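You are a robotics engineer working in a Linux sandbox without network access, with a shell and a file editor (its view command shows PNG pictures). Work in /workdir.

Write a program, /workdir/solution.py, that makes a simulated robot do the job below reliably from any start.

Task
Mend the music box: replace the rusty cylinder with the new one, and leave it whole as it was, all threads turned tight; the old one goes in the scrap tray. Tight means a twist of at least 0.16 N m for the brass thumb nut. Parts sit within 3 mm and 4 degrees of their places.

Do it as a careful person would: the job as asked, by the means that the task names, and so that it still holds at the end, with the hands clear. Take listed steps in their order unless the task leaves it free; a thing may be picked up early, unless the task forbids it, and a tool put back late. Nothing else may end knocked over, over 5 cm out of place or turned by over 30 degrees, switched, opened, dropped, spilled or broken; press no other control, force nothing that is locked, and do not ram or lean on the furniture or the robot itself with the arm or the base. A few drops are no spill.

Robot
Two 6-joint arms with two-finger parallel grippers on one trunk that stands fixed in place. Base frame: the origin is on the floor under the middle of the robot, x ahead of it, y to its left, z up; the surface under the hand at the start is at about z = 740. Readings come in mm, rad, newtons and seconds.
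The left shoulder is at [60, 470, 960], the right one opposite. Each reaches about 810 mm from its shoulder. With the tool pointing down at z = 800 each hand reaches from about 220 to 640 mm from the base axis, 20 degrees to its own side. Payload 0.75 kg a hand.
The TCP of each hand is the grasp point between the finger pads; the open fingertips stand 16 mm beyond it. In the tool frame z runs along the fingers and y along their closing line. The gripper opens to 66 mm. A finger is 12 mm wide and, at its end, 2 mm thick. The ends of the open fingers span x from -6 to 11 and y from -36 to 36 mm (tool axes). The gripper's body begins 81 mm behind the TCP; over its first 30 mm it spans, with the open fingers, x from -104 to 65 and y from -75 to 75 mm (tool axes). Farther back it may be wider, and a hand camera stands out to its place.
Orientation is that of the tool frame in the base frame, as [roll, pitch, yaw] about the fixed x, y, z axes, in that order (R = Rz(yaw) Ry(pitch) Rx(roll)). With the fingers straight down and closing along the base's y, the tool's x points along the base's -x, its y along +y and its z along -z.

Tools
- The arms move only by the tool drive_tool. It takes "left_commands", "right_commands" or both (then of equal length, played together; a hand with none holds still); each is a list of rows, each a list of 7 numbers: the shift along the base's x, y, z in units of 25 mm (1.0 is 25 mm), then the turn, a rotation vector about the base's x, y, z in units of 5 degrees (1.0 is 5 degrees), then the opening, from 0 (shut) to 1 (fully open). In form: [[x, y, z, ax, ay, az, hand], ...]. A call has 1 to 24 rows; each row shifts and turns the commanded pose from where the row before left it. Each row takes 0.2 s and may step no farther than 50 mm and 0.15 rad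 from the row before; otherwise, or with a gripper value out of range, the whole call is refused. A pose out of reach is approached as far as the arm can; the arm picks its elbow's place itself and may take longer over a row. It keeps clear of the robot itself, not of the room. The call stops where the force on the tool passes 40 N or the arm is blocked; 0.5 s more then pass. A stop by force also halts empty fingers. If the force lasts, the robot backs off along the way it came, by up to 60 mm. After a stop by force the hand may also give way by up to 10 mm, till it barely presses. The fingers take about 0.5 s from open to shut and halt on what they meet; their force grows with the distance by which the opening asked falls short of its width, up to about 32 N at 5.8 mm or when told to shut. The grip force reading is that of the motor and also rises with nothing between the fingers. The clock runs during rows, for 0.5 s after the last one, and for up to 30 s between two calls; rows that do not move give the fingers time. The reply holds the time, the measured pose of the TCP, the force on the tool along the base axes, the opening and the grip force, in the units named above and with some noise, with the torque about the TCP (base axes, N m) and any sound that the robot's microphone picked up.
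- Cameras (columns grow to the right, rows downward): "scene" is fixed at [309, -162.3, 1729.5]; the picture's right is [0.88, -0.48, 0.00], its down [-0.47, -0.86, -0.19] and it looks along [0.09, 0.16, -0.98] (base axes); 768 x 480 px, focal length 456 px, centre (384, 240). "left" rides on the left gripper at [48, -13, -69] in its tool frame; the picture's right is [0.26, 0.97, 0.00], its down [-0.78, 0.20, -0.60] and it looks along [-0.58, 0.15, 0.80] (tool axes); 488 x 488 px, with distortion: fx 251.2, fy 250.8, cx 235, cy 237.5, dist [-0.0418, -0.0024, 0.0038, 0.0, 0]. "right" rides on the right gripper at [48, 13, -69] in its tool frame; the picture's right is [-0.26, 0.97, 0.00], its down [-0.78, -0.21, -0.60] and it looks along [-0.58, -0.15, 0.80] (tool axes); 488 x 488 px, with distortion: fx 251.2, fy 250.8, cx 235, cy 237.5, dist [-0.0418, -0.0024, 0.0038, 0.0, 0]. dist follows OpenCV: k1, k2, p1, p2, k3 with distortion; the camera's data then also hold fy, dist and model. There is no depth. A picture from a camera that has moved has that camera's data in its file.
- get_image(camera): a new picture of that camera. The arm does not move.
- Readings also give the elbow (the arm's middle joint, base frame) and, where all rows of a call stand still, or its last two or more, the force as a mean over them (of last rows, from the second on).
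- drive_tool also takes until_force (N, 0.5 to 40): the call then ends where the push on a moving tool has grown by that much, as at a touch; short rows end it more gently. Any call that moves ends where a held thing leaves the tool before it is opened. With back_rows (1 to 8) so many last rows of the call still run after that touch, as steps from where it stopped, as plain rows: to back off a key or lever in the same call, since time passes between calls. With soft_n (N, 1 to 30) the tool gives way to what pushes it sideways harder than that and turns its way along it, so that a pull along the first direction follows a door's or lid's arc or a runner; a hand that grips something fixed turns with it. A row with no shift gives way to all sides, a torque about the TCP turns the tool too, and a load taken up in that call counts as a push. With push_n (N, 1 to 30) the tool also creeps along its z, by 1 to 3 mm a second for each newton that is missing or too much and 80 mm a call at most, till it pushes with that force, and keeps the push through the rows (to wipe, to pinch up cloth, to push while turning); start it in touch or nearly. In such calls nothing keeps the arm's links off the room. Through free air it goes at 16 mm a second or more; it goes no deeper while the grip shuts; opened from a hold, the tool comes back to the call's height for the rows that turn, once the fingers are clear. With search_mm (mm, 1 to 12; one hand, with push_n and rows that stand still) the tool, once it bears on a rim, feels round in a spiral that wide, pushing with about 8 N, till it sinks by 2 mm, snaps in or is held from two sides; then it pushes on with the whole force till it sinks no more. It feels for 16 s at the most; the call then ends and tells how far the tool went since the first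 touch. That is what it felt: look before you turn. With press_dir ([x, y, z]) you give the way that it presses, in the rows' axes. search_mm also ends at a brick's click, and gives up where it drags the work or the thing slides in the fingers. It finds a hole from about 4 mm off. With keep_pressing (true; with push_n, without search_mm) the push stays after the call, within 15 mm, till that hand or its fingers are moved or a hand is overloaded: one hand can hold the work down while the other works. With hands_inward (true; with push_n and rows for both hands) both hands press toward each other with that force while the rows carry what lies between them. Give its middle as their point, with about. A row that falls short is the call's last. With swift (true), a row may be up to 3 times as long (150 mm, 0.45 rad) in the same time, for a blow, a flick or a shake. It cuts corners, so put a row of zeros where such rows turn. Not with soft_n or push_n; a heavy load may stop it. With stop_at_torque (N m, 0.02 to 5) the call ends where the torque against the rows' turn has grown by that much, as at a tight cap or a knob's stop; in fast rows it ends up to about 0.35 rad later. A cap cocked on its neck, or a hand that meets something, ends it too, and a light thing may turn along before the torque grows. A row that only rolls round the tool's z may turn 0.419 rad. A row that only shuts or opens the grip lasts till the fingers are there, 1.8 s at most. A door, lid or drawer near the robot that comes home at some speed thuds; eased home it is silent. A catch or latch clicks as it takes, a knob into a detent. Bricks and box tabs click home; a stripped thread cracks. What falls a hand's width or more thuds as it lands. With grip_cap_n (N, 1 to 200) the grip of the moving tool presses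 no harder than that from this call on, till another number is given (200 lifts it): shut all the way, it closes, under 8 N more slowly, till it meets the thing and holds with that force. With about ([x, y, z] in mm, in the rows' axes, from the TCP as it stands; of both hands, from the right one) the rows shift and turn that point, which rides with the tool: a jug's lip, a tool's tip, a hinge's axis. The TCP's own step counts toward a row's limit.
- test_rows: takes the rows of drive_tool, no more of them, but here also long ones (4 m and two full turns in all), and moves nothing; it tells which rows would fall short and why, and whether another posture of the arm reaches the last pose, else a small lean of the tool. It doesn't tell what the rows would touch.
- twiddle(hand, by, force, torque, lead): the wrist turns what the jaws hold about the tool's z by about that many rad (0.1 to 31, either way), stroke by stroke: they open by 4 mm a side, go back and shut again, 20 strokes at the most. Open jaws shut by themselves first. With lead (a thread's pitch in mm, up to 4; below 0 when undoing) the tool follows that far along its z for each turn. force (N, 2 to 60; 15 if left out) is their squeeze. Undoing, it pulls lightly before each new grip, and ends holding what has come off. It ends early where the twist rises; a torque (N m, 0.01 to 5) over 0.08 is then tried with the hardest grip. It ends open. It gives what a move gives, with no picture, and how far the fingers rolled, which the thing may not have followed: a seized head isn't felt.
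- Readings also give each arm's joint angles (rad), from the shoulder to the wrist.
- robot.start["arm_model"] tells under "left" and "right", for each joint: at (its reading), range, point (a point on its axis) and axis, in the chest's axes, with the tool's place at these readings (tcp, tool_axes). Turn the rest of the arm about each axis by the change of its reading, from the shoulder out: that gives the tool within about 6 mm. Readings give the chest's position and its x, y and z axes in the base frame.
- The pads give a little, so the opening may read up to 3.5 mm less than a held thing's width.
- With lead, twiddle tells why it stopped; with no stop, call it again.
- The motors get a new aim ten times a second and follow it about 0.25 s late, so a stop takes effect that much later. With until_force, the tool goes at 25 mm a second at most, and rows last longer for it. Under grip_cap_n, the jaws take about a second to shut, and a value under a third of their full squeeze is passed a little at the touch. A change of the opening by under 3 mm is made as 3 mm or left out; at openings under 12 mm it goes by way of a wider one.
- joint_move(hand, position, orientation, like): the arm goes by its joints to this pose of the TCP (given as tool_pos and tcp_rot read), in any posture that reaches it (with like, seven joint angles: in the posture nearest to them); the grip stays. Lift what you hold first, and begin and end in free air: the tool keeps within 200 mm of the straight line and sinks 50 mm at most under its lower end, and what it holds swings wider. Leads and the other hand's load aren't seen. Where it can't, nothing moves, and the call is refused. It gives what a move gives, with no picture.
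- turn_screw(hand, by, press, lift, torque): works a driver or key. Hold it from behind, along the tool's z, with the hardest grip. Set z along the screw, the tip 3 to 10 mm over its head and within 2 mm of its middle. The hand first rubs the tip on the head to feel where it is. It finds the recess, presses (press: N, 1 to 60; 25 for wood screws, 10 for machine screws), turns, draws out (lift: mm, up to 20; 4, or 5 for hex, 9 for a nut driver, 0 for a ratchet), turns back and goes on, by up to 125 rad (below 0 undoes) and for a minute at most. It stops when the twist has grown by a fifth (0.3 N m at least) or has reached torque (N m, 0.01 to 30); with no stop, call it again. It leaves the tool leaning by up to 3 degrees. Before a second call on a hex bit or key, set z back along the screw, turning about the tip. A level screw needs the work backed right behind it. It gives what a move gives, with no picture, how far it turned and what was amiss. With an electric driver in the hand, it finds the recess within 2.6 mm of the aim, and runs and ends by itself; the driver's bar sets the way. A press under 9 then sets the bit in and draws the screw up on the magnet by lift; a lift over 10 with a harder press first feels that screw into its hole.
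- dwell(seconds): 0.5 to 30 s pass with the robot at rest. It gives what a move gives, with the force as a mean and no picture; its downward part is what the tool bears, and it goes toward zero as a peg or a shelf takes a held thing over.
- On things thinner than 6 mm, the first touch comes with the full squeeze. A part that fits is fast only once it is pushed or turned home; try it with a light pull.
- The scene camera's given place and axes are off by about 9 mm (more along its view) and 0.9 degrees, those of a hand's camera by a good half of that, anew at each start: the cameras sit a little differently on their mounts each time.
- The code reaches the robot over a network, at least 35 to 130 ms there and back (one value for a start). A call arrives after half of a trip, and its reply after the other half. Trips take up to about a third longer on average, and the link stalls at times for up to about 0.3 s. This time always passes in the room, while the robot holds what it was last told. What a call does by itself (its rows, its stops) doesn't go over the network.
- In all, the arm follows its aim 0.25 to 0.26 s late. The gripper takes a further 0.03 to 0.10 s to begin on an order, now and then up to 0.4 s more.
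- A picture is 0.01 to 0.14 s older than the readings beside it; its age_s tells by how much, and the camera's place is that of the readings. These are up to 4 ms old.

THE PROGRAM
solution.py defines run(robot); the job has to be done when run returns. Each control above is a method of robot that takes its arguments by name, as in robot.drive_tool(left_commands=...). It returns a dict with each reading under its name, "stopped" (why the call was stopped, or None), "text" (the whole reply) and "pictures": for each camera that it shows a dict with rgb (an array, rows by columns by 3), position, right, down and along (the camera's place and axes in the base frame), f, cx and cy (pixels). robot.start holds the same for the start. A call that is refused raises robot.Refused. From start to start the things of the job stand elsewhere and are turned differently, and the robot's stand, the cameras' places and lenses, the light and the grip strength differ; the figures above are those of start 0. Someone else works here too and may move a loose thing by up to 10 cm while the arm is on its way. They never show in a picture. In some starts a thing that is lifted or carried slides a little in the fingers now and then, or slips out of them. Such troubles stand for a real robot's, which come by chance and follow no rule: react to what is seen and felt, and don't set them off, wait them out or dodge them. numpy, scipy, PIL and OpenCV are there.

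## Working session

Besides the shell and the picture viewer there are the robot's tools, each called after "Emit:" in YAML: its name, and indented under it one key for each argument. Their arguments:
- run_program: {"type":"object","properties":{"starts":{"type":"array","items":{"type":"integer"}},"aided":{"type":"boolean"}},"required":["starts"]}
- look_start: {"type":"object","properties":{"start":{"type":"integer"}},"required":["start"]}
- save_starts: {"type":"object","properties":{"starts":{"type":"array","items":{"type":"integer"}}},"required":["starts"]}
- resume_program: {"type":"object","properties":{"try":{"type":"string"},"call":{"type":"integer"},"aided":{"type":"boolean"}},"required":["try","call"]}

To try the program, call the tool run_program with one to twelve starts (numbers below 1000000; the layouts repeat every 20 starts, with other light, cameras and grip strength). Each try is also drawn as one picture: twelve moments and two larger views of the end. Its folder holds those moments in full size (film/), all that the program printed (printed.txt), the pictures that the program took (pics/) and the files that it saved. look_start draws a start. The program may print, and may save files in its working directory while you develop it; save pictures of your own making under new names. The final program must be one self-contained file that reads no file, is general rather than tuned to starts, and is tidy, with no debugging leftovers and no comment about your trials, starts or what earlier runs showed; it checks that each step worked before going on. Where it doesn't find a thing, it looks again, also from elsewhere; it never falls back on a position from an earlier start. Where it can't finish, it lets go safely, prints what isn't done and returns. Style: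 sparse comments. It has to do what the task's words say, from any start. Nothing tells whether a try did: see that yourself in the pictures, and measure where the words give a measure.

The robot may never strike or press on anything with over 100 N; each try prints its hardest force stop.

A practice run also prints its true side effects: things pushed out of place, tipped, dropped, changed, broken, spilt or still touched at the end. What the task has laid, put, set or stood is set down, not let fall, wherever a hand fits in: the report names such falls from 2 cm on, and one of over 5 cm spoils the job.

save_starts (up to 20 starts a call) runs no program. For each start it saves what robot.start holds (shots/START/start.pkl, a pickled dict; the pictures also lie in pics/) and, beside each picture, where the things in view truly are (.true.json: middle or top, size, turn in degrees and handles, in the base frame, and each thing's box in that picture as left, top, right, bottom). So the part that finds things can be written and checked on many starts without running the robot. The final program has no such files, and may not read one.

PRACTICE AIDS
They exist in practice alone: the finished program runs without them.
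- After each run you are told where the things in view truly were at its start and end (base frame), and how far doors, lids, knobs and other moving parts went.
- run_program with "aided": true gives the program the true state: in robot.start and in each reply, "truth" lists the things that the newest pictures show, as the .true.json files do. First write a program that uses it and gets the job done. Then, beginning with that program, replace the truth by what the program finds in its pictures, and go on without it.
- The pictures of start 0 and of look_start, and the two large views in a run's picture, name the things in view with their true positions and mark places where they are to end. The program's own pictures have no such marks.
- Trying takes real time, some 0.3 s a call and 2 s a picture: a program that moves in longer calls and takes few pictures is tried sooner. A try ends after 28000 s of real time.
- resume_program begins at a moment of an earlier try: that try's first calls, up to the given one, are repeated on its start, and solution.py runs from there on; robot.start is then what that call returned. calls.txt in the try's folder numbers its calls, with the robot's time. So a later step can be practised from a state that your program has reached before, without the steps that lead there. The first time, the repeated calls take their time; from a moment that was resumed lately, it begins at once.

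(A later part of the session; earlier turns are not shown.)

```bash
cd /workdir; cat src/a_base.py src/b_arm.py
```

```text
import functools
import itertools

import cv2
import numpy as np
from scipy.spatial import ConvexHull, cKDTree
from scipy.spatial.transform import Rotation

TABLE_Z, MAT_Z = 740.0, 746.0
MAT_CENTRE = np.array([0.0, 10.0, MAT_Z])
MAT_HALF = np.array([180.0, 430.0])
PITCH = 20.0
FULL_OPEN = 66.0
JOINTS = [0, 1, 3, 4, 5, 6]
UP = np.array([0.0, 0.0, 1.0])
FINGER = [(-2, 0, 16), (9, 0, 16), (-2, 3, 16), (9, 3, 16), (-10, 0, -20), (11, 0, -5), (12.5, 10, -5),
          (-12, 4, -50), (18, 3, -50), (18, 32, -45), (-12, 32, -45)]
KNUCKLE = list(itertools.product((-12, 19), (4, 60), (-33, -57))) + [(25, 4, -45), (25, 60, -45)]


class Failed(Exception):
    """A step could not be done."""


def rot(v):
    return cv2.Rodrigues(np.asarray(v, float))[0]


def rotvec(R):
    return Rotation.from_matrix(R).as_rotvec()


def unit(v):
    v = np.asarray(v, float)
    return v / np.maximum(np.linalg.norm(v, axis=-1, keepdims=True), 1e-12)


def wrap(a, period=2 * np.pi):
    return (a + period / 2) % period - period / 2


def nearest_rotation(M):
    u, _, vt = np.linalg.svd(np.asarray(M, float))
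    return u @ vt


class Pose:
    def __init__(self, p=(0, 0, 0), R=None):
        self.p = np.array(p, float)
        self.R = np.eye(3) if R is None else np.array(R, float)

    def __mul__(self, other):
        return Pose(self(other.p), self.R @ other.R)

    def __call__(self, points):
        return np.asarray(points, float) @ self.R.T + self.p

    def inv(self):
        return Pose(-self.p @ self.R, self.R.T)

    def moved(self, d):
        """Shifted by d[:3] and turned about its origin by d[3:], in the outer axes."""
        return Pose(self.p + d[:3], rot(d[3:]) @ self.R if len(d) > 3 else self.R)

    def raised(self, dz):
        return Pose(self.p + dz * UP, self.R)

    def minus(self, other):
        return np.r_[self.p - other.p, rotvec(self.R @ other.R.T)]

    @property
    def yaw(self):
        return np.arctan2(self.R[1, 0], self.R[0, 0])

    @property
    def tilt(self):
        return np.arccos(np.clip(self.R[2, 2], -1, 1))


def flat(x, y, z, yaw=0.0):
    return Pose((x, y, z), rot(yaw * UP))


def hand_down(p, heading, lean=0.0):
    """Tool pose with the camera looking along heading; lean swings the fingers that way."""
    return Pose(p, rot(heading * UP) @ rot([0, -lean, 0]) @ np.diag([-1.0, 1.0, -1.0]))


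def off_mat(points):
    """How far points lie outside the board's border; below zero on the board."""
    return (np.abs(np.asarray(points)[..., :2] - MAT_CENTRE[:2]) - MAT_HALF).max(-1)


def ground(point):
    return TABLE_Z if off_mat(point) > 0 else MAT_Z


def finger_corners(opening):
    return [(np.array(part, float) + [0, opening / 2, 0]) * [1, side, 1]
            for side in (1, -1) for part in (FINGER, KNUCKLE)]


class View:
    """A picture with its lens and the camera's pose."""

    def __init__(self, picture):
        self.rgb = np.asarray(picture['rgb'], np.uint8)
        self.f = np.array([picture['f'], picture.get('fy', picture['f'])], float)
        self.c = np.array([picture['cx'], picture['cy']], float)
        self.dist = np.array(picture.get('dist', np.zeros(5)), float)
        axes = np.array([picture['right'], picture['down'], picture['along']], float).T
        self.given = self.pose = Pose(picture['position'], nearest_rotation(axes))
        self.smooth = cv2.GaussianBlur(self.rgb.astype(np.float32), (0, 0), 0.8)
        self.light = cv2.GaussianBlur(self.smooth.mean(2), (0, 0), 6) + 20
        self.free = np.ones(self.rgb.shape[:2], bool)
        self.tool, self.opening = None, FULL_OPEN

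    def mask_fingers(self):
        mask = np.zeros(self.free.shape, np.uint8)
        for corners in finger_corners(self.opening):
            uv = self.project(self.tool((corners[:, None] + corners).reshape(-1, 3) / 2))
            cv2.fillConvexPoly(mask, cv2.convexHull(uv.astype(np.int32)), 1)
        self.free = cv2.dilate(mask, np.ones((7, 7), np.uint8)) == 0

    def project(self, points):
        q = (np.asarray(points, float) - self.pose.p) @ self.pose.R
        xy = q[..., :2] / np.maximum(q[..., 2:], 1e-3)
        x, y = xy[..., 0], xy[..., 1]
        r2 = np.minimum(x * x + y * y, 4.0)
        k1, k2, p1, p2, k3 = self.dist
        g = 1 + r2 * (k1 + r2 * (k2 + r2 * k3))
        u = x * g + 2 * p1 * x * y + p2 * (r2 + 2 * x * x)
        v = y * g + p1 * (r2 + 2 * y * y) + 2 * p2 * x * y
        return np.clip(np.stack([u, v], -1) * self.f + self.c, -1e4, 1e4)

    def rays(self, uv):
        """Rays through pixels, in the camera's axes."""
        uv = np.asarray(uv, float)
        K = np.array([[self.f[0], 0, self.c[0]], [0, self.f[1], self.c[1]], [0, 0, 1]])
        n = cv2.undistortPointsIter(uv.reshape(-1, 1, 2), K, self.dist, None, None, (3, 20, 1e-8))
        return np.concatenate([n.reshape(uv.shape), np.ones(uv.shape[:-1] + (1,))], -1)

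    def on_level(self, uv, z):
        d = self.rays(uv) @ self.pose.R.T
        return self.pose.p + d * ((z - self.pose.p[2]) / np.minimum(d[..., 2], -1e-3))[..., None]

    def contains(self, uv, margin=3):
        return np.all((uv >= margin) & (uv < np.array(self.free.shape[::-1]) - margin), axis=-1)

    def sees(self, uv):
        h, w = self.free.shape
        return self.contains(uv) & self.free[np.clip(uv[..., 1], 0, h - 1).astype(int),
                                             np.clip(uv[..., 0], 0, w - 1).astype(int)]

    def sample(self, uv, image=None):
        image = self.smooth if image is None else image
        m = uv.reshape(-1, uv.shape[-2], 2).astype(np.float32)
        out = cv2.remap(image, m[..., 0], m[..., 1], cv2.INTER_LINEAR, borderMode=cv2.BORDER_REPLICATE)
        return out.reshape(uv.shape[:-1] + image.shape[2:])


def is_blue(c):
    r, g, b = c[..., 0], c[..., 1], c[..., 2]
    return (b > 1.2 * r + 2) & (b > 1.12 * g) & (g > 0.98 * r) & (b > 25)


def grid_points(view):
    """Points on the mat's printed lines: rays and normals of the planes through the lines."""
    f = view.rgb.astype(np.float32)
    g = cv2.GaussianBlur(np.log(f[..., :2].mean(2) + 12), (0, 0), 1.3)
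    gx, gy = cv2.Sobel(g, -1, 1, 0) / 8, cv2.Sobel(g, -1, 0, 1) / 8
    xx, yy, xy = cv2.Sobel(g, -1, 2, 0) / 4, cv2.Sobel(g, -1, 0, 2) / 4, cv2.Sobel(g, -1, 1, 1) / 4
    root = np.hypot((xx - yy) / 2, xy)
    across, along = root - (xx + yy) / 2, np.abs((xx + yy) / 2 + root)
    angle = 0.5 * np.arctan2(-2 * xy, yy - xx)
    nx, ny = np.cos(angle), np.sin(angle)
    t = (gx * nx + gy * ny) / np.maximum(across, 1e-9)
    blue = is_blue(cv2.GaussianBlur(f, (0, 0), 1.5)) & view.free
    blue = cv2.erode(blue.astype(np.uint8), np.ones((5, 5), np.uint8), borderValue=0) > 0
    if blue.sum() < 500:
        return np.zeros((0, 3)), np.zeros((0, 3))
    ok = blue & (across > 3 * np.median(along[blue])) & (along < 0.6 * across)
    ok &= (np.abs(t * nx) <= 0.55) & (np.abs(t * ny) <= 0.55)
    field = np.dstack([np.cos(2 * angle), np.sin(2 * angle), np.ones_like(g)]) * (ok * across)[..., None]
    field = cv2.GaussianBlur(field, (0, 0), 2.5)
    ok &= np.hypot(field[..., 0], field[..., 1]) > 0.75 * field[..., 2]
    _, labels, stats, _ = cv2.connectedComponentsWithStats(ok.astype(np.uint8))
    v, u = np.nonzero(ok & (stats[labels, 4] >= 5))
    if len(u) < 10:
        return np.zeros((0, 3)), np.zeros((0, 3))
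    a = 0.5 * np.arctan2(field[v, u, 1], field[v, u, 0])
    uv = np.c_[u + (t * nx)[v, u], v + (t * ny)[v, u]]
    rays = view.rays(uv)
    return rays, unit(np.cross(rays, view.rays(uv + np.c_[-np.sin(a), np.cos(a)])))


def search_grid(rays, normals, guess):
    """Coarse camera pose from the lines' directions and spacing, nearest to the guess."""
    R = guess.R
    keep = unit(rays @ R.T)[:, 2] < -0.35
    rays, normals = rays[keep], normals[keep]
    rows = np.arange(len(rays))
    for scale in (0.2, 0.15, 0.1, 0.07, 0.05, 0.04, 0.04, 0.04):
        N = normals @ R.T
        k = (np.abs(N[:, 1]) < np.abs(N[:, 0])).astype(int)
        e, J = N[rows, k], np.cross(N, np.eye(3)[k])
        w = 1 / (1 + (e / scale) ** 2) ** 2
        R = rot(-np.linalg.solve(J.T @ (J * w[:, None]) + np.eye(3), J.T @ (w * e))) @ R
    D = unit(rays @ R.T)
    slope, w = D[rows, 1 - k] / -D[:, 2], D[:, 2] ** 4 * (np.abs(e) < 0.12)
    heights = guess.p[2] - MAT_Z + np.arange(-35, 35, 0.5)
    Z = np.array([np.exp(2j * np.pi * heights[:, None] * slope[k != j] / PITCH) @ w[k != j] for j in (0, 1)])
    i = np.abs(Z).sum(0).argmax()
    xy = guess.p[:2] + wrap(-np.angle(Z[:, i]) * PITCH / (2 * np.pi) - guess.p[:2], PITCH)
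    return Pose((*xy, heights[i] + MAT_Z), R)


def fit_grid(rays, normals, pose, prior, prior_info, focal):
    """Refines a camera pose on the grid; gives it with its information and the inliers."""
    N = normals @ pose.R.T
    keep = (unit(rays @ pose.R.T)[:, 2] < -0.3) & (np.abs(N[:, :2]).min(1) < 0.15)
    rays, k = rays[keep], (np.abs(N[keep, 1]) > np.abs(N[keep, 0])).astype(int)
    if len(rays) < 60:
        return pose, np.zeros((6, 6)), 0, 0.0
    rows = np.arange(len(rays))
    for scale in (6, 4, 3, 2, 1.5, 1, 0.7, 0.5, 0.5, 0.5):
        D, h = rays @ pose.R.T, pose.p[2] - MAT_Z
        line = np.round((pose.p[k] - h * D[rows, k] / D[:, 2]) / PITCH) * PITCH
        N = np.zeros((len(rays), 3))
        N[rows, k], N[:, 2] = h, line - pose.p[k]
        gain = focal / np.linalg.norm((N @ pose.R)[:, :2], axis=1)
        e = (N * D).sum(1) * gain
        J = np.c_[np.zeros((len(rays), 2)), D[rows, k], np.cross(D, N)]
        J[rows, k] = -D[:, 2]
        J *= gain[:, None]
        spacing = -PITCH * D[:, 2] * gain
        w = 0.25 * (spacing > 6) / (1 + (e / np.clip(spacing / 6, 0.3, scale)) ** 2) ** 2
        info, pull = J.T @ (J * w[:, None]), J.T @ (w * e)
        pose = pose.moved(-np.linalg.solve(info + prior_info, pull + prior_info @ pose.minus(prior)))
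    inliers = np.abs(e) < 0.8
    return pose.moved(-np.linalg.solve(info + 0.02 * prior_info, pull)), info, inliers.sum(), inliers.mean()


def mat_offset(view):
    """Whole grid steps by which to shift a view so that the board's border fits, and how much of it shows."""
    steps = PITCH * np.array(list(itertools.product(range(-10, 11), range(-18, 19), [0])))
    counts = np.zeros((2, len(steps)))
    for axis, side in itertools.product((0, 1), (-1, 1)):
        out, half = side * np.eye(3)[axis], MAT_HALF[1 - axis]
        border = (MAT_CENTRE + out * MAT_HALF[axis]
                  + np.arange(15 - half, half - 10, 10)[:, None] * np.eye(3)[1 - axis]) - steps[:, None]
        uv = [view.project(border + gap * out) for gap in (-6, 7)]
        inner, outer = [view.sample(a) + 1 for a in uv]
        redder = outer[..., 0] / outer[..., 2] > np.maximum(1.6 * inner[..., 0] / inner[..., 2], 1.05)
        steep = unit(border - view.pose.p)[..., 2] < -0.45
        counts[axis] += (view.sees(uv[0]) & view.sees(uv[1]) & steep & is_blue(inner) & redder).sum(1)
    best = np.sqrt(counts).sum(0).argmax()
    return steps[best], 10 * counts[:, best].min()
CAMERA_MOUNT = {
    'left': Pose((47.5, -12.8, -70.0), nearest_rotation(
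        [[0.255, -0.776, -0.577], [0.967, 0.205, 0.152], [0.0, -0.596, 0.803]])),
    'right': Pose((47.5, 12.8, -69.2), nearest_rotation(
        [[-0.256, -0.776, -0.576], [0.967, -0.205, -0.154], [0.001, -0.596, 0.803]])),
}
# Errors of an arm: joint zeros, foot, camera mount, sag, and a remainder that depends on the posture.
ERROR_SD = np.r_[0.015, 0.01, 0.01, 0.06, 0.03, 0.04, 8, 8, 4, 0.004, 0.006, 0.02,
                 5, 5, 5, 0.007, 0.007, 0.007, 0.005, 0.005, 0.5, 0.5, 0.4, 0.0015, 0.0015, 0.001]
FRICTION_BAND = np.array([3.2, 12.0, 9.0, 2.0, 3.5, 3.0]) * 1e-3
DROOP = np.array([0, -14.0, -8.0, 0, 0, 0]) * 1e-3
LEAST_STEP = np.array([1.0, 3.0, 3.0, 1.5, 1.5, 1.5]) * 1e-3
# Outlines of an open finger's end: the tip's edge, the pad's front edge, the back.
FINGER_FAR = [((0, 0, 15.25), (7.5, 0, 15.25)), ((-2.45, 0, 13), (-9.7, 0, -20)), ((8.4, 2.5, 13), (12.1, 10, -5))]
FINGER_NEAR = [((0, 0, 14.45), (7.5, 0, 14.1)), ((-1.6, 0, 13), (-4.15, 0, -20)), ((8.6, 2.5, 13), (12.35, 10, -5))]


class Arm:
    def __init__(self, cell, name):
        self.cell, self.name = cell, name
        start = cell.reading
        model = start['arm_model'][name]
        chest = Pose(start['chest position'], nearest_rotation(np.array(start['chest axes']).T))
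        self.zero = np.array(model['at'])[JOINTS]
        self.limits = np.array(model['range'])[JOINTS]
        self.points = chest(np.array(model['point'])[JOINTS])
        self.axes = unit(np.array(model['axis'])[JOINTS]) @ chest.R.T
        self.home = chest * Pose(model['tcp'], nearest_rotation(np.array(model['tool_axes']).T))
        self.errors, self.cov = np.zeros(26), np.diag(ERROR_SD ** 2)
        self.q = self.zero.copy()
        self.bias = np.zeros(6)
        self.read()
        self.q_seen, self.slack = self.q.copy(), np.zeros(6)
        self.grip = 1.0
        self.aim_R = np.diag([-1.0, 1, -1])

    def get(self, what):
        return self.cell.reading[f'{self.name}_{what}']

    @property
    def opening(self):
        return float(self.get('opening'))

    @property
    def force(self):
        return self.cell.base.R @ self.get('force')

    def read(self):
        self.read_pose = Pose(self.get('tool_pos'), Rotation.from_euler('xyz', self.get('tcp_rot')).as_matrix())
        self.q = self.solve(self.read_pose.moved(self.bias), np.array(self.get('joint angles'))[JOINTS], self.chain)

    def chain(self, q):
        """Nominal tool pose in the base frame, and its Jacobian."""
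        link, axes, points = Pose(), [], []
        for axis, point, angle in zip(self.axes, self.points, q - self.zero):
            axes.append(link.R @ axis)
            points.append(link(point))
            R = rot(axis * angle)
            link = link * Pose(point - R @ point, R)
        tool, axes = link * self.home, np.array(axes)
        return tool, np.vstack([np.cross(axes, tool.p - np.array(points)).T, axes.T])

    def true_chain(self, q, errors=None):
        """True tool pose in the mat's frame, and its Jacobian."""
        x = self.errors if errors is None else errors
        lever = self.chain(q)[1][2] / 400
        tool, J = self.chain(q + x[:6] + np.r_[0, x[18:20] * lever[1:3], 0, 0, 0])
        foot = Pose(self.points[1])
        frame = self.cell.base * foot.moved(x[6:12]) * foot.inv()
        return (frame * tool).moved(x[20:]), np.vstack([frame.R @ J[:3], frame.R @ J[3:]])

    def mount(self, errors=None):
        return CAMERA_MOUNT[self.name].moved((self.errors if errors is None else errors)[12:18])

    @property
    def pose(self):
        return self.true_chain(self.q)[0]

    @property
    def foot(self):
        return self.cell.base(self.points[1] + self.errors[6:9])[:2]

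    def stretch(self, pose):
        """How far the wrist is from the shoulder with the tool at this pose."""
        return np.linalg.norm(pose((0, 0, -200)) - self.cell.base(self.points[1] + self.errors[6:9]))

    def bearing(self, point):
        return np.arctan2(*(point[:2] - self.foot)[::-1])

    def solve(self, pose, q, chain):
        q = q.copy()
        for _ in range(40):
            tool, J = chain(q)
            e = pose.minus(tool)
            if np.abs(e * [1, 1, 1, 200, 200, 200]).max() < 0.005:
                break
            W = np.array([1, 1, 1, 200, 200, 200])[:, None] * J
            step = np.linalg.solve(W.T @ W + 20 * np.eye(6), W.T @ (e * [1, 1, 1, 200, 200, 200]))
            q += step / max(1.0, np.abs(step).max() / 0.4)
            q[2] = max(q[2], 0.1)
        return q

    def joints_for(self, pose):
        """Joint readings that bring the true tool to this pose, or None if out of reach."""
        if self.stretch(pose) > 600:
            return None
        turn = (-1 if self.name == 'left' else 1) * wrap(self.bearing(pose.p) - self.cell.base.yaw)
        seed = np.array([turn, 0.5, 1.5, 0.0, 1.1, turn])
        tool, J = self.true_chain(seed)
        seed[5] += wrap(pose.yaw - tool.yaw) * np.sign(J[5, 5])
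        q = self.solve(pose, seed, self.true_chain)
        q[5] = wrap(q[5])
        miss = pose.minus(self.true_chain(q)[0])
        inside = np.all(q > self.limits[:, 0] + 0.06) and np.all(q < self.limits[:, 1] - 0.06)
        return q if inside and q[2] > 0.4 and np.linalg.norm(miss[:3]) < 0.5 else None

    def call(self, method, **arguments):
        self.cell.reading = getattr(self.cell.robot, method)(**arguments)
        self.read()
        return self.cell.reading

    def drive(self, rows, **options):
        for row in rows:
            self.aim_R = rot(np.radians(5) * np.array(row[3:])) @ self.aim_R
        rows = [[float(v) for v in row] + [float(self.grip)] for row in rows]
        return self.call('drive_tool', **{f'{self.name}_commands': rows}, **options)

    def rest(self, rows=2, **options):
        return self.drive(np.zeros((rows, 6)), **options)

    def follow(self, path, loaded=False, **options):
        """Plays commanded poses (base frame); tells why it stopped, if it did.

        A joint trails its command by its friction, so the command is known from the joint and its slack."""
        before, q_aim = self.q.copy(), self.q + DROOP + self.slack
        aim = self.chain(q_aim)[0]
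        path = split_steps(aim, path)
        for i in range(0, len(path), 24):
            part, last = path[i:i + 24], self.q.copy()
            rows = [b.minus(a) / np.r_[[25.0] * 3, [np.radians(5)] * 3] for a, b in zip([aim] + part, part)]
            stopped = self.drive(rows, **options)['stopped']
            if stopped:
                self.slack = np.zeros(6)
                return stopped
            aim = part[-1]
        lag = self.solve(aim, self.q, self.chain) - self.q - DROOP
        moved = self.q - (last if len(path) % 24 > 3 else before)
        self.slack = lag if loaded else np.where(np.abs(moved) > 2 * LEAST_STEP, FRICTION_BAND * np.sign(moved),
                                                 np.clip(lag, -FRICTION_BAND, FRICTION_BAND))
        return None

    def nudge(self, d):
        """Shifts and turns the command by d, on top of whatever it leads the tool by."""
        aim, step = self.q + DROOP + self.slack, self.solve(self.pose.moved(d), self.q, self.true_chain) - self.q
        n = int(np.linalg.norm(d[:3]) / 6) + 1
        return self.follow([self.chain(aim + step * (i + 1) / n)[0] for i in range(n)], loaded=True)

    def relax(self):
        """Takes the command back to where the tool is, so that it presses on nothing."""
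        self.follow([self.chain(self.q + DROOP)[0]], loaded=True)

    def steer(self, goal, step=25.0, turn=0.13, **options):
        """Goes straight to these joint readings, leading each joint by its friction."""
        change = goal - self.q
        lead = DROOP + FRICTION_BAND * np.sign(change) * (np.abs(change) > LEAST_STEP / 2)
        a, b = self.chain(self.q)[0], self.chain(goal)[0]
        sweep = np.linalg.norm(b.minus(a)[3:]) if abs(change[5]) < 2 else np.abs(change[[0, 4, 5]]).sum()
        n = int(np.ceil(max(np.linalg.norm(b.p - a.p) / step, sweep / turn, 1)))
        pace = np.r_[0.4, np.ones(n - 1), 0.5, 0.15] if n > 2 else np.ones(n)
        path = []
        for t in np.cumsum(pace) / pace.sum():
            between = self.q + t * change
            q = self.solve(Pose(a.p + t * (b.p - a.p), self.chain(between)[0].R), between, self.chain)
            path.append(self.chain(q + lead)[0])
        return self.follow(path, **options)

    def move(self, pose, **options):
        goal = self.joints_for(pose)
        if goal is None:
            raise Failed(f'the {self.name} hand cannot reach {np.round(pose.p)}')
        return self.steer(goal, **options)

    def roll(self, angle, step=0.4, **options):
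        """Turns the tool about its own axis, counterclockwise as seen from behind it."""
        n = int(np.ceil(abs(angle) / step))
        row = np.r_[0, 0, 0, -self.aim_R[:, 2] * angle / n / np.radians(5)]
        for i in range(0, n, 24):
            stopped = self.drive([row] * min(n - i, 24), **options)['stopped']
            if stopped:
                self.slack = np.zeros(6)
                return stopped
        self.slack[5] = FRICTION_BAND[5] * np.sign(angle)
        return None

    def set_grip(self, width, **options):
        self.grip = float(np.clip(width / FULL_OPEN, 0, 1))
        self.rest(1, **options)

    def absorb(self, H, residual, noise):
        gain = self.cov @ H.T @ np.linalg.inv(H @ self.cov @ H.T + noise)
        self.errors += gain @ residual
        self.cov -= gain @ H @ self.cov
        self.cov = (self.cov + self.cov.T) / 2

    def camera(self, q, errors=None):
        return self.true_chain(q, errors)[0] * self.mount(errors)

    def camera_slopes(self, q):
        pose = self.camera(q)
        return np.array([self.camera(q, self.errors + 1e-3 * s).minus(pose) for s in np.diag(ERROR_SD)]).T / (
            1e-3 * ERROR_SD)

    def snap(self):
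        view = View(self.cell.robot.get_image(camera=self.name)['pictures'][self.name])
        tool = view.given * CAMERA_MOUNT[self.name].inv()
        view.q = self.solve(tool, self.q, self.chain)
        view.tool, view.opening = tool * CAMERA_MOUNT[self.name] * self.mount().inv(), self.opening
        view.mask_fingers()
        self.bias += 0.3 * (tool.minus(self.read_pose) - self.bias)
        self.q = view.q.copy()
        return view

    def forget(self, q):
        """Lets the part of the errors that depends on the posture fade, as the arm has moved."""
        keep = np.exp(-np.linalg.norm(q - self.q_seen) / 0.6 - 0.03)
        fade = np.r_[np.ones(20), np.full(6, keep)]
        self.errors *= fade
        self.cov = self.cov * np.outer(fade, fade) + np.diag((1 - fade ** 2) * ERROR_SD ** 2)
        self.cov[[6, 7, 11], [6, 7, 11]] += np.array([0.05, 0.05, 1e-4]) ** 2
        self.q_seen = q

    def learn(self, view, measured, info):
        noise = np.linalg.inv(info + 1e-9 * np.eye(6)) + np.diag([0.1, 0.1, 0.1, 4e-4, 4e-4, 4e-4]) ** 2
        errors, cov = self.errors.copy(), self.cov.copy()
        for _ in range(2):
            H = self.camera_slopes(view.q)
            residual = measured.minus(self.camera(view.q)) + H @ (self.errors - errors)
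            self.errors, self.cov = errors.copy(), cov.copy()
            self.absorb(H, residual, noise)

    def look(self, view=None):
        """Takes a picture, finds the camera's true pose on the mat's grid, and learns from it."""
        view = view or self.snap()
        self.forget(view.q)
        guess, H = self.camera(view.q), self.camera_slopes(view.q)
        spread = H @ self.cov @ H.T + np.diag([1.5, 1.5, 1.5, 0.005, 0.005, 0.005]) ** 2
        rays, normals = grid_points(view)
        fit = (guess, None, 0, 0.0)
        if len(rays) > 100:
            fit = fit_grid(rays, normals, guess, guess, np.linalg.inv(spread), view.f[0])
            if fit[3] < 0.8 and len(rays) > 500:
                coarse = search_grid(rays, normals, guess)
                other = fit_grid(rays, normals, coarse, guess, np.linalg.inv(spread) / 25, view.f[0])
                fit = max(fit, other, key=lambda item: item[2])
        measured, info, count, share = fit
        view.on_grid = count > 100 and share > 0.7
        view.stat = (count, share, measured.minus(guess))
        if view.on_grid:
            jump = measured.minus(guess)
            if jump @ np.linalg.solve(H @ self.cov @ H.T + np.linalg.inv(info + 1e-9 * np.eye(6)), jump) > 40:
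                self.cov[20:, 20:] += np.diag(jump ** 2)
            self.learn(view, measured, info)
        view.tool = self.true_chain(view.q)[0]
        view.pose = view.tool * self.mount()
        self.view = view
        return view

    def calibrate_mount(self, view, image, least):
        """Finds where the camera sits on the hand from the outlines of the open fingers."""
        grey = np.log(image.mean(2) + 25)
        points, owners = [], []
        for side in (1, -1):
            lines = FINGER_NEAR if (side < 0) == (self.name == 'left') else FINGER_FAR
            for (a, b), n in zip(lines, (8, 24, 20)):
                points.append((np.linspace(a, b, n) + [0, self.opening / 2, 0]) * [1, side, 1])
                owners.append([3, side * (self.opening / 2 + 2), 4])

        def outline(shift):
            view.pose = self.mount().moved(shift)
            uv = [view.project(p) for p in points]
            normals = [unit((a[-1] - a[0])[::-1] * [-1, 1]) for a in uv]
            normals = [n * np.sign(n @ (a.mean(0) - view.project(o))) for n, a, o in zip(normals, uv, owners)]
            return np.vstack(uv), np.vstack([np.tile(n, (len(a), 1)) for n, a in zip(normals, uv)])

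        world_pose = view.pose
        uv, normals = outline(np.zeros(3))
        slopes = np.stack([outline(d)[0] - uv for d in np.eye(3)], -1)
        shifts = np.array(list(itertools.product(np.arange(-15, 15.1, 1.0), repeat=3)))
        moved = uv[::3] + np.einsum('nij,sj->sni', slopes[::3], shifts)
        contrast = view.sample(moved + 2 * normals[::3], grey) - view.sample(moved - 2 * normals[::3], grey)
        shift = shifts[np.clip(contrast, -0.3, 0.3).mean(1).argmax()]
        for reach in (5, 3, 2, 2):
            uv, normals = outline(shift)
            J = np.stack([((outline(shift + d)[0] - uv) * normals).sum(1) for d in np.eye(3)], -1)
            steps = np.arange(-reach, reach + 0.01, 0.25)
            profile = view.sample(uv[:, None] + steps[:, None] * normals[:, None], image).mean(2)
            slope = cv2.GaussianBlur(np.gradient(profile, axis=1), (9, 1), 2)
            e = steps[slope.argmax(1)]
            w = (slope.max(1) > 1) / (1 + (e / (0.3 * reach)) ** 2) ** 2
            shift = shift + np.linalg.solve(J.T @ (J * w[:, None]) + 0.01 * np.eye(3), J.T @ (w * e))
        view.pose = world_pose
        good = (np.abs(e) < 0.8) & (slope.max(1) > 1)
        self.mount_stat = (self.mount().p + shift, good.mean())
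        if good.mean() < least or min(good[:52].mean(), good[52:].mean()) < 0.4:
            return False
        self.absorb(np.eye(26)[12:15], shift, np.diag([0.3, 0.25, 0.4]) ** 2)
        return True


def split_steps(start, path):
    out = []
    for pose in path:
        d = pose.minus(start)
        n = int(np.ceil(max(np.linalg.norm(d[:3]) / 48, np.linalg.norm(d[3:]) / 0.145, 1)))
        out += [start.moved(d * (i + 1) / n) for i in range(n)]
        start = pose
    return out


class Cell:
    """The robot with its two arms, located on the mat. The mat's grid is the world frame."""

    def __init__(self, robot):
        self.robot, self.reading = robot, robot.start
        self.base = Pose((-400, -40, 0))
        self.arms = self.left, self.right = Arm(self, 'left'), Arm(self, 'right')

    def locate(self):
        """Looks at the board with each hand to place the robot on it, and calibrates the hand cameras."""
        views = []
        for arm, side in ((self.left, 1), (self.right, -1)):
            brightest, placed = View(self.robot.start['pictures'][arm.name]).smooth, []
            for n, (x, y, z) in enumerate(((280, 340, 1030), (300, 230, 1040), (260, 400, 1060), (330, 170, 1000),
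                                           (330, 300, 980))):
                arm.move(self.base * hand_down((x, side * y + 40, z), 0, -0.2))
                arm.rest()
                view = arm.snap()
                brightest = np.maximum(brightest, view.smooth)
                placed += [view] if self.place(arm, view) else []
                if n and placed and arm.calibrate_mount(view, brightest, 0.8 if n < 2 else 0.66):
                    break
            else:
                raise Failed(f'the {arm.name} hand does not find the craft board')
            if arm is self.left:
                self.base = self.base.moved(np.r_[(placed[0].pose.p - arm.camera(placed[0].q).p)[:2], 0])
            for view in placed:
                arm.forget(view.q)
                arm.learn(view, view.pose, view.info)
                view.tool = view.pose * arm.mount().inv()
            views += placed
        return views

    def place(self, arm, view):
        """Finds a camera's pose from the board's grid and border alone."""
        rays, normals = grid_points(view)
        if len(rays) < 500:
            return False
        guess = arm.camera(view.q)
        view.pose, view.info, _, share = fit_grid(
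            rays, normals, search_grid(rays, normals, guess), guess, np.eye(6) * 1e-3, view.f[0])
        shift, border = mat_offset(view)
        view.pose = view.pose.moved(shift)
        return share > 0.8 and border > 50 and (arm is self.left or np.abs(view.pose.p - guess.p).max() < 70)

    def follow_board(self, arm, view, moved):
        """Finds how much of a hand's move the board has made with it. Gives the robot's shift in the board's frame."""
        guess = arm.camera(view.q)
        rays, normals = grid_points(view)
        loose = np.diag(1 / np.array([8, 8, 1.5, 0.005, 0.005, 0.03]) ** 2)
        trail = -moved * np.linspace(0, 1, int(np.linalg.norm(moved) / 4) + 2)[:, None]
        fits = [fit_grid(rays, normals, guess.moved(d), guess.moved(d), loose, view.f[0]) for d in trail[::2]]
        jumps = [fit[0].minus(guess) for fit in fits if fit[2] > 200 and fit[3] > 0.8]
        jump = min(jumps, key=lambda d: np.linalg.norm(d[:3] - trail, axis=1).min() + np.linalg.norm(d) / 10,
                   default=np.zeros(6))
        print('   board', deg(jump))
        if np.linalg.norm(jump[:2]) < 1.5 and abs(jump[5]) < 0.006:
            return Pose()
        shift = guess.moved(jump * (1, 1, 0, 0, 0, 1)) * guess.inv()
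        self.base = shift * self.base
        return shift
```

```bash
cd /workdir; cat src/c_sight.py src/d_parts.py
```

```text
class Shape:
    """A part in its own axes: convex solids that hide things, and the edges it is known by."""

    def __init__(self):
        self.solids, self.points, self.tangents, self.flanks = [], [], [], []
        self.skin = np.zeros((0, 3))

    def solid(self, corners):
        hull = ConvexHull(corners)
        self.solids.append(np.unique(hull.equations.round(6), axis=0))
        pairs = {tuple(sorted(pair)) for face in hull.simplices for pair in itertools.combinations(face, 2)}
        skin = np.vstack([self.skin] + [np.linspace(a, b, int(np.linalg.norm(b - a) / 5) + 2)
                                        for a, b in hull.points[np.array(sorted(pairs))]])
        self.skin = skin[np.unique(np.round(skin / 2.5), axis=0, return_index=True)[1]]
        return self

    def box(self, xs, ys, zs):
        return self.solid(list(itertools.product(xs, ys, zs)))

    def line(self, a, b, gap=2.0):
        a, b = np.array(a, float), np.array(b, float)
        n = max(int(np.linalg.norm(b - a) / gap), 2)
        self.points += list(a + (b - a) * ((np.arange(n) + 0.5) / n)[:, None])
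        self.tangents += [unit(b - a)] * n
        return self

    def frame(self, xs, ys, z, cut=0.5, gap=2.0):
        for x in xs:
            self.line((x, ys[0] + cut, z), (x, ys[1] - cut, z), gap)
        for y in ys:
            self.line((xs[0] + cut, y, z), (xs[1] - cut, y, z), gap)
        return self

    def block(self, xs, ys, zs, gap=2.0, foot=False):
        self.box(xs, ys, zs).frame(xs, ys, zs[1], gap=gap)
        for x, y in itertools.product(xs, ys):
            self.line((x, y, zs[0] + 0.5), (x, y, zs[1] - 0.5), gap)
        return self.frame(xs, ys, zs[0], gap=gap) if foot else self

    def ring(self, centre, radius, axis=2, gap=1.5):
        out = spokes(axis, max(int(2 * np.pi * radius / gap), 12))
        self.points += list(centre + radius * out)
        self.tangents += list(np.cross(np.eye(3)[axis], out))
        return self

    def drum(self, a, b, radius, ends=(0, 1), gap=1.5):
        a, b = np.array(a, float), np.array(b, float)
        axis = np.abs(b - a).argmax()
        self.solid(np.vstack([a + radius * spokes(axis, 16), b + radius * spokes(axis, 16)]))
        self.flanks.append((a, b, radius, gap))
        for end in ends:
            self.ring((a, b)[end], radius, axis, gap)
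        return self

    def edges(self, eye):
        """Edge points and their directions, as seen from eye."""
        flanks = Shape()
        for a, b, radius, gap in self.flanks:
            axis = unit(b - a)
            out = eye - a - axis * ((eye - a) @ axis)
            k = radius / max(np.linalg.norm(out), 1e-6)
            for side in (1, -1) if k < 0.9 else ():
                d = radius * (k * unit(out) + side * np.sqrt(1 - k * k) * np.cross(axis, unit(out)))
                flanks.line(a + d, b + d, gap)
        return np.array(self.points + flanks.points), np.array(self.tangents + flanks.tangents)

    def hides(self, points, eye, margin=-0.25):
        hidden = np.zeros(len(points), bool)
        for faces in self.solids:
            start = points @ faces[:, :3].T + faces[:, 3] - margin
            rate = (eye - points) @ faces[:, :3].T
            t = -start / np.where(np.abs(rate) < 1e-9, 1e-9, rate)
            hidden |= np.where(rate <= -1e-9, t, 0).max(1) < np.minimum(np.where(rate > -1e-9, t, 1).min(1), 1)
        return hidden

    def distance(self, points):
        """At most the distance from each point to the shape; below zero inside it."""
        starts = np.cumsum([0] + [len(faces) for faces in self.solids[:-1]])
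        faces = np.vstack(self.solids)
        return np.maximum.reduceat(points @ faces[:, :3].T + faces[:, 3], starts, axis=1).min(1)


def clearance(movers, things, enough=40.0):
    """The least gap between two lists of (shape, pose), up to enough."""
    least = enough
    for pair in itertools.product(movers, things):
        for (a, at), (b, where) in (pair, pair[::-1]):
            points = (where.inv() * at)(a.skin)
            points = points[np.all((points > b.skin.min(0) - enough) & (points < b.skin.max(0) + enough), axis=1)]
            if len(points):
                least = min(least, b.distance(points).min())
    return least


def spokes(axis, n):
    a = 2 * np.pi * np.arange(n) / n
    return np.roll(np.c_[np.zeros(n), np.cos(a), np.sin(a)], axis, 1)


@functools.lru_cache(None)
def hand_shape(opening, whole=True):
    shape = Shape()
    for corners in finger_corners(opening):
        shape.solid(corners)
    if whole:
        shape.box((-104, 65), (-75, 75), (-81, -180)).box((25, 75), (-38, 38), (-52, -81))
    return shape


class Sighting:
    """The visible edges of a part in one view, with the picture's contrast across each."""

    def __init__(self, view, shape, pose, others, reach):
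        eye = view.pose.p
        points, tangents = shape.edges(pose.inv()(eye))
        world = pose(points)
        uv = view.project(world)
        keep = view.contains(uv, 4) & (unit(world - eye) @ view.pose.R[:, 2] > 0.45)
        keep[keep] = ~shape.hides(points[keep], pose.inv()(eye))
        fingers = (hand_shape(round(view.opening), False), view.tool, 0.3)
        for other, where, margin in [(s, p, -0.25) for s, p in others] + [fingers]:
            keep[keep] = ~other.hides(where.inv()(world[keep]), where.inv()(eye), margin)
        self.view, self.points, self.uv = view, points[keep], uv[keep]
        along = view.project(pose(self.points + 0.1 * tangents[keep])) - self.uv
        self.normals = unit(along[:, ::-1] * [-1, 1])
        self.steps = np.arange(-reach, reach + 0.01, 0.5)
        self.contrast = np.zeros((len(self.points), len(self.steps)))
        if len(self.points):
            across = self.uv[:, None] + np.arange(-reach - 1.5, reach + 1.51, 0.5)[:, None] * self.normals[:, None]
            profile = sum(view.sample(across + k * unit(along)[:, None]) for k in (-1.5, 0, 1.5)) / 3
            step = (profile[:, 6:] + profile[:, 5:-1] + profile[:, 4:-2]
                    - profile[:, :-6] - profile[:, 1:-5] - profile[:, 2:-4]) / 3
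            across = across[:, 3:-3]
            self.contrast = np.linalg.norm(step, axis=2) / view.sample(across, view.light) * view.contains(across, 1)

    def offsets(self, pose):
        return ((self.view.project(pose(self.points)) - self.uv) * self.normals).sum(1)

    def slopes(self, pose):
        at = self.offsets(pose)
        return np.stack([(self.offsets(pose.moved(d * 1e-3)) - at) * 1e3 for d in np.eye(6)], 1)

    def peaks(self):
        c = self.contrast
        left, mid, right = c[:, :-2], c[:, 1:-1], c[:, 2:]
        is_peak = (mid > left) & (mid >= right) & (mid > 0.06)
        where = self.steps[1:-1] + 0.25 * (left - right) / np.minimum(left - 2 * mid + right, -1e-6)
        return where, is_peak * mid / (mid + 0.15)


class Fit:
    """A part's pose as matched to its edges in some views, with how well it matches."""

    def __init__(self, views, shape, guess, spread, others=(), axes=None):
        """spread: how far the guess may be off, in x, y, z and about them (the given or the outer axes)."""
        basis = np.kron(np.eye(2), np.eye(3) if axes is None else axes) * np.array(spread, float)
        basis = basis[:, np.array(spread) > 0]
        self.pose, self.share, self.count = guess, 0.0, 0
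        x = self.search(views, shape, others, basis)
        for widths in ((2.0, 1.5, 1.2), (1.0, 0.8, 0.8)):
            self.pose = guess.moved(basis @ x)
            seen = [Sighting(view, shape, self.pose, others, 4) for view in views]
            where, strength = [np.vstack(a) for a in zip(*[s.peaks() for s in seen])]
            J, x0 = np.vstack([s.slopes(self.pose) for s in seen]) @ basis, x.copy()
            for width in np.repeat(widths, 3):
                e = where - (J @ (x - x0))[:, None]
                w = strength * np.exp(-0.5 * (e / width) ** 2)
                w /= w.sum(1, keepdims=True) + 0.25
                info = J.T @ (J * w.sum(1)[:, None]) + np.eye(len(x))
                x = x + np.linalg.solve(info, J.T @ (w * e).sum(1) - x)
        self.pose = guess.moved(basis @ x)
        self.hits = (strength * np.exp(-0.5 * (e / 0.8) ** 2)).max(1, initial=0)
        self.count, self.share = len(e), self.hits.sum() / max(len(e), 10)
        self.sd = np.sqrt(np.diag(basis @ np.linalg.inv(info) @ basis.T))

    def search(self, views, shape, others, basis):
        """Tries poses all over the spread, closing in on the best."""
        seen = [Sighting(view, shape, self.pose, others, 1) for view in views]
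        J = np.vstack([s.slopes(self.pose) for s in seen]) @ basis
        n = basis.shape[1]
        if len(J) < 10:
            return np.zeros(n)
        reach = int(np.clip(1.5 * np.linalg.norm(J, axis=1).max(), 4, 60))
        contrast = np.vstack([Sighting(view, shape, self.pose, others, reach).contrast for view in views])
        every = max(len(J) // 250, 1)
        contrast, J = (contrast / (contrast + 0.2))[::every].astype(np.float32), J[::every]
        rng, rows = np.random.default_rng(0), np.arange(len(J))
        xs = np.vstack([np.zeros(n), rng.uniform(-1.2, 1.2, (1500, n))])
        for size in (0.25, 0.12, 0.06, 0.03, 0):
            blurred = cv2.GaussianBlur(contrast, (0, 0), max(size * reach / 2, 1.0), sigmaY=0.01)
            index = np.clip(np.round(2 * (xs @ J.T + reach)).astype(int), 0, 4 * reach)
            score = blurred[rows, index].mean(1) - 0.01 * (xs ** 2).sum(1)
            best = xs[np.argsort(-score)[:20]]
            xs = np.vstack([best, (best + size * rng.normal(size=(30, 20, n)) * 0.7).reshape(-1, n)])
        return best[0]


def edge_map(views, xs, ys, z):
    """Seen from above at one level: how strong an edge is for each of eight directions."""
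    X, Y = np.meshgrid(xs, ys, indexing='ij')
    points = np.dstack([X, Y, np.full_like(X, z)])
    total, weight = np.zeros((8,) + X.shape, np.float32), np.zeros(X.shape, np.float32)
    for view in views:
        uv = view.project(points)
        rays = unit(points - view.pose.p)
        seen = view.sees(uv) & (rays @ view.pose.R[:, 2] > 0.45) & (rays[..., 2] < -0.4)
        image, light = view.sample(uv), view.sample(uv, view.light)
        bare = cv2.erode(is_blue(image).astype(np.uint8), np.ones((3, 3), np.uint8)) > 0
        gx, gy = cv2.Sobel(image, -1, 0, 1) / 4, cv2.Sobel(image, -1, 1, 0) / 4
        r = np.array([np.linalg.norm(gx * np.cos(a) + gy * np.sin(a), axis=2) for a in np.arange(8) * np.pi / 8])
        r = np.maximum(r - 1.5 * np.roll(r, 4, 0), 0) / light * ~bare
        total += np.array([cv2.dilate(m, np.ones((2, 2), np.uint8)) for m in r / (r + 0.12)]) * seen
        weight += seen
    return np.array([cv2.GaussianBlur(m, (0, 0), 0.8) for m in (total + 0.002) / (weight + 0.01)])


def scan(views, shape, rest, low, high, period, count=6):
    """Likely poses, between two corners on the mat, of a part that lies like rest but for its yaw."""
    cell = 2.0
    eye = rest.inv()(rest.p + 1e4 * UP)
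    points, tangents = shape.edges(eye)
    up = rest.R.T @ UP
    keep = (np.abs(tangents @ up) < 0.5) & ~shape.hides(points, eye) & (shape.distance(points + 3 * up) > 0.3)
    every = max(keep.sum() // 90, 1)
    points, tangents = points[keep][::every] @ rest.R.T, tangents[keep][::every] @ rest.R.T
    pad = int(np.linalg.norm(points[:, :2], axis=1).max() / cell) + 2
    xs, ys = [np.arange(a - pad * cell, b + pad * cell, cell) for a, b in zip(low, high)]
    levels = np.round(points[:, 2] / 4)
    maps = {k: edge_map(views, xs, ys, rest.p[2] + points[levels == k, 2].mean()) for k in set(levels)}
    nx, ny = len(xs) - 2 * pad, len(ys) - 2 * pad
    yaws = np.linspace(0, period, max(int(period * pad / 2.5), 1), endpoint=False)
    scores = np.zeros((len(yaws), nx, ny), np.float32)
    for score, yaw in zip(scores, yaws):
        index = pad + np.round(points @ rot(yaw * UP).T / cell).astype(int)
        bins = np.round((np.arctan2(tangents[:, 1], tangents[:, 0]) + yaw) * 8 / np.pi + 4).astype(int) % 8
        for (i, j, _), k, direction in zip(index, levels, bins):
            score += maps[k][direction, i:i + nx, j:j + ny]
    poses = []
    for _ in range(count):
        k, i, j = np.unravel_index(scores.argmax(), scores.shape)
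        poses.append(Pose((xs[i + pad], ys[j + pad], rest.p[2]), rot(yaws[k] * UP) @ rest.R))
        near = np.abs(wrap(yaws - yaws[k], period)) < 0.3
        scores[near, max(i - 5, 0):i + 6, max(j - 5, 0):j + 6] = 0
    return poses
def case_shape():
    s = Shape().block((-118.5, 118.5), (-59.6, 59.6), (0, 37.5), 5).block((-112, 112), (-51.8, 51.8), (39, 45.2), 4)
    s.block((-33, 43), (-44, -2), (67.3, 69.3), 3).block((-33, 43), (-44, -24), (45, 67.3), 3)
    s.drum((-66, -28, 45), (-66, -28, 62), 16, gap=2.5).box((118, 143), (-20, 20), (2, 38))
    for k in (-1, 0, 1):
        s.ring(np.array([5.1 + 27 * k, -34, 69.8]), 3.4)
    for k in (-1, 1):
        s.block(sorted((47 * k, 93.7 * k)), (0.3, 23.7), (45, 72), 3, foot=True)
        s.drum((82 * k, 12, 72), (82 * k, 12, 84), 3, (), 1.0)
    return s


def cover_shape():
    s = Shape().block((-119.1, 119.1), (-59.1, 59.1), (0, 70), 4, foot=True)
    s.solids.clear()
    for k in (-1, 1):
        s.box(sorted((113 * k, 119.1 * k)), (-59.1, 59.1), (0, 70))
        s.box((-119.1, 119.1), sorted((53 * k, 59.1 * k)), (0, 70))
        s.box(sorted((104 * k, 119.1 * k)), (-59.1, 59.1), (65, 70))
        s.box((-119.1, 119.1), sorted((44 * k, 59.1 * k)), (65, 70))
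        s.frame(sorted((16 * k, 104 * k)), (-44, 44), 70, cut=7, gap=3)
    return s.box((-16, 16), (-59.1, 59.1), (65, 70)).drum((0, 0, 84), (0, 0, 91.5), 10, (1,), 1.0)


def bridge_shape():
    s = Shape().block((-53, 53), (-5.7, 5.7), (15.3, 23.5), foot=True)
    for k in (-1, 1):
        s.block(sorted((47.1 * k, 93.9 * k)), (-11.8, 11.8), (0.2, 4.6), foot=True)
        s.block(sorted((47.5 * k, 53 * k)), (-5.7, 5.7), (4.6, 23.5))
        s.ring(np.array([82 * k, 0, 4.8]), 3.5, gap=1.0)
    return s


def nut_shape():
    s = Shape().drum((0, 0, 16), (0, 0, 26), 13.1, (0,), 1.0).drum((0, 0, 0), (0, 0, 16), 7.3, (0,))
    s.solid(np.vstack([12.3 * spokes(2, 16) + 26.9 * UP, 20 * UP]))
    return s.ring(26.9 * UP, 12.3, gap=1.0).ring(26.9 * UP, 3.15, gap=0.6)


def cylinder_shape():
    s = Shape().drum((-33.5, 0, 0), (43.5, 0, 0), 12.8).drum((-45, 0, 0), (-40, 0, 0), 15.4)
    return s.drum((-58.5, 0, 0), (58.5, 0, 0), 3)


def tray_shape():
    s = Shape().box((-90, 90), (-50, 50), (0, 4)).frame((-94.5, 94.5), (-53.9, 53.9), 25, cut=14, gap=4)
    for out in spokes(2, 24):
        s.points.append(np.sign(out) * (80.5, 39.9, 0) + 14 * out + 25 * UP)
        s.tangents.append(np.cross(UP, out))
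    for k in (-1, 1):
        s.box(sorted((92 * k, 94 * k)), (-54, 54), (0, 25)).box((-94, 94), sorted((52 * k, 54 * k)), (0, 25))
    return s


def fittings_shape():
    """The cradles and pegs that are fixed on the board."""
    s = Shape()
    for x, y in itertools.product((-80, -20), (-177, -283)):
        s.box((x - 11.5, x + 11.5), (y - 5, y + 5), (MAT_Z, MAT_Z + 25))
    for y in (-45, 45):
        s.box((-94, -86), (y - 4, y + 4), (MAT_Z, MAT_Z + 9))
    return s


CASE, COVER, BRIDGE, NUT, CYLINDER = case_shape(), cover_shape(), bridge_shape(), nut_shape(), cylinder_shape()
TRAY, FITTINGS = tray_shape(), fittings_shape()
TRUNK = Shape().box((60, 185), (-640, 640), (740, 812))
BACKDROP = Shape().solid([(x, y, z) for x, z in ((190, 740), (325, 1040), (345, 740)) for y in (-270, 270)])
COVER_SEAT, BRIDGE_SEAT, CYLINDER_SEAT = Pose((0, 0, 39)), Pose((0, 12, 72)), Pose((0, 12, 68.3))
NUT_SEATS = [Pose((-82, 12, 77)), Pose((82, 12, 77))]
```

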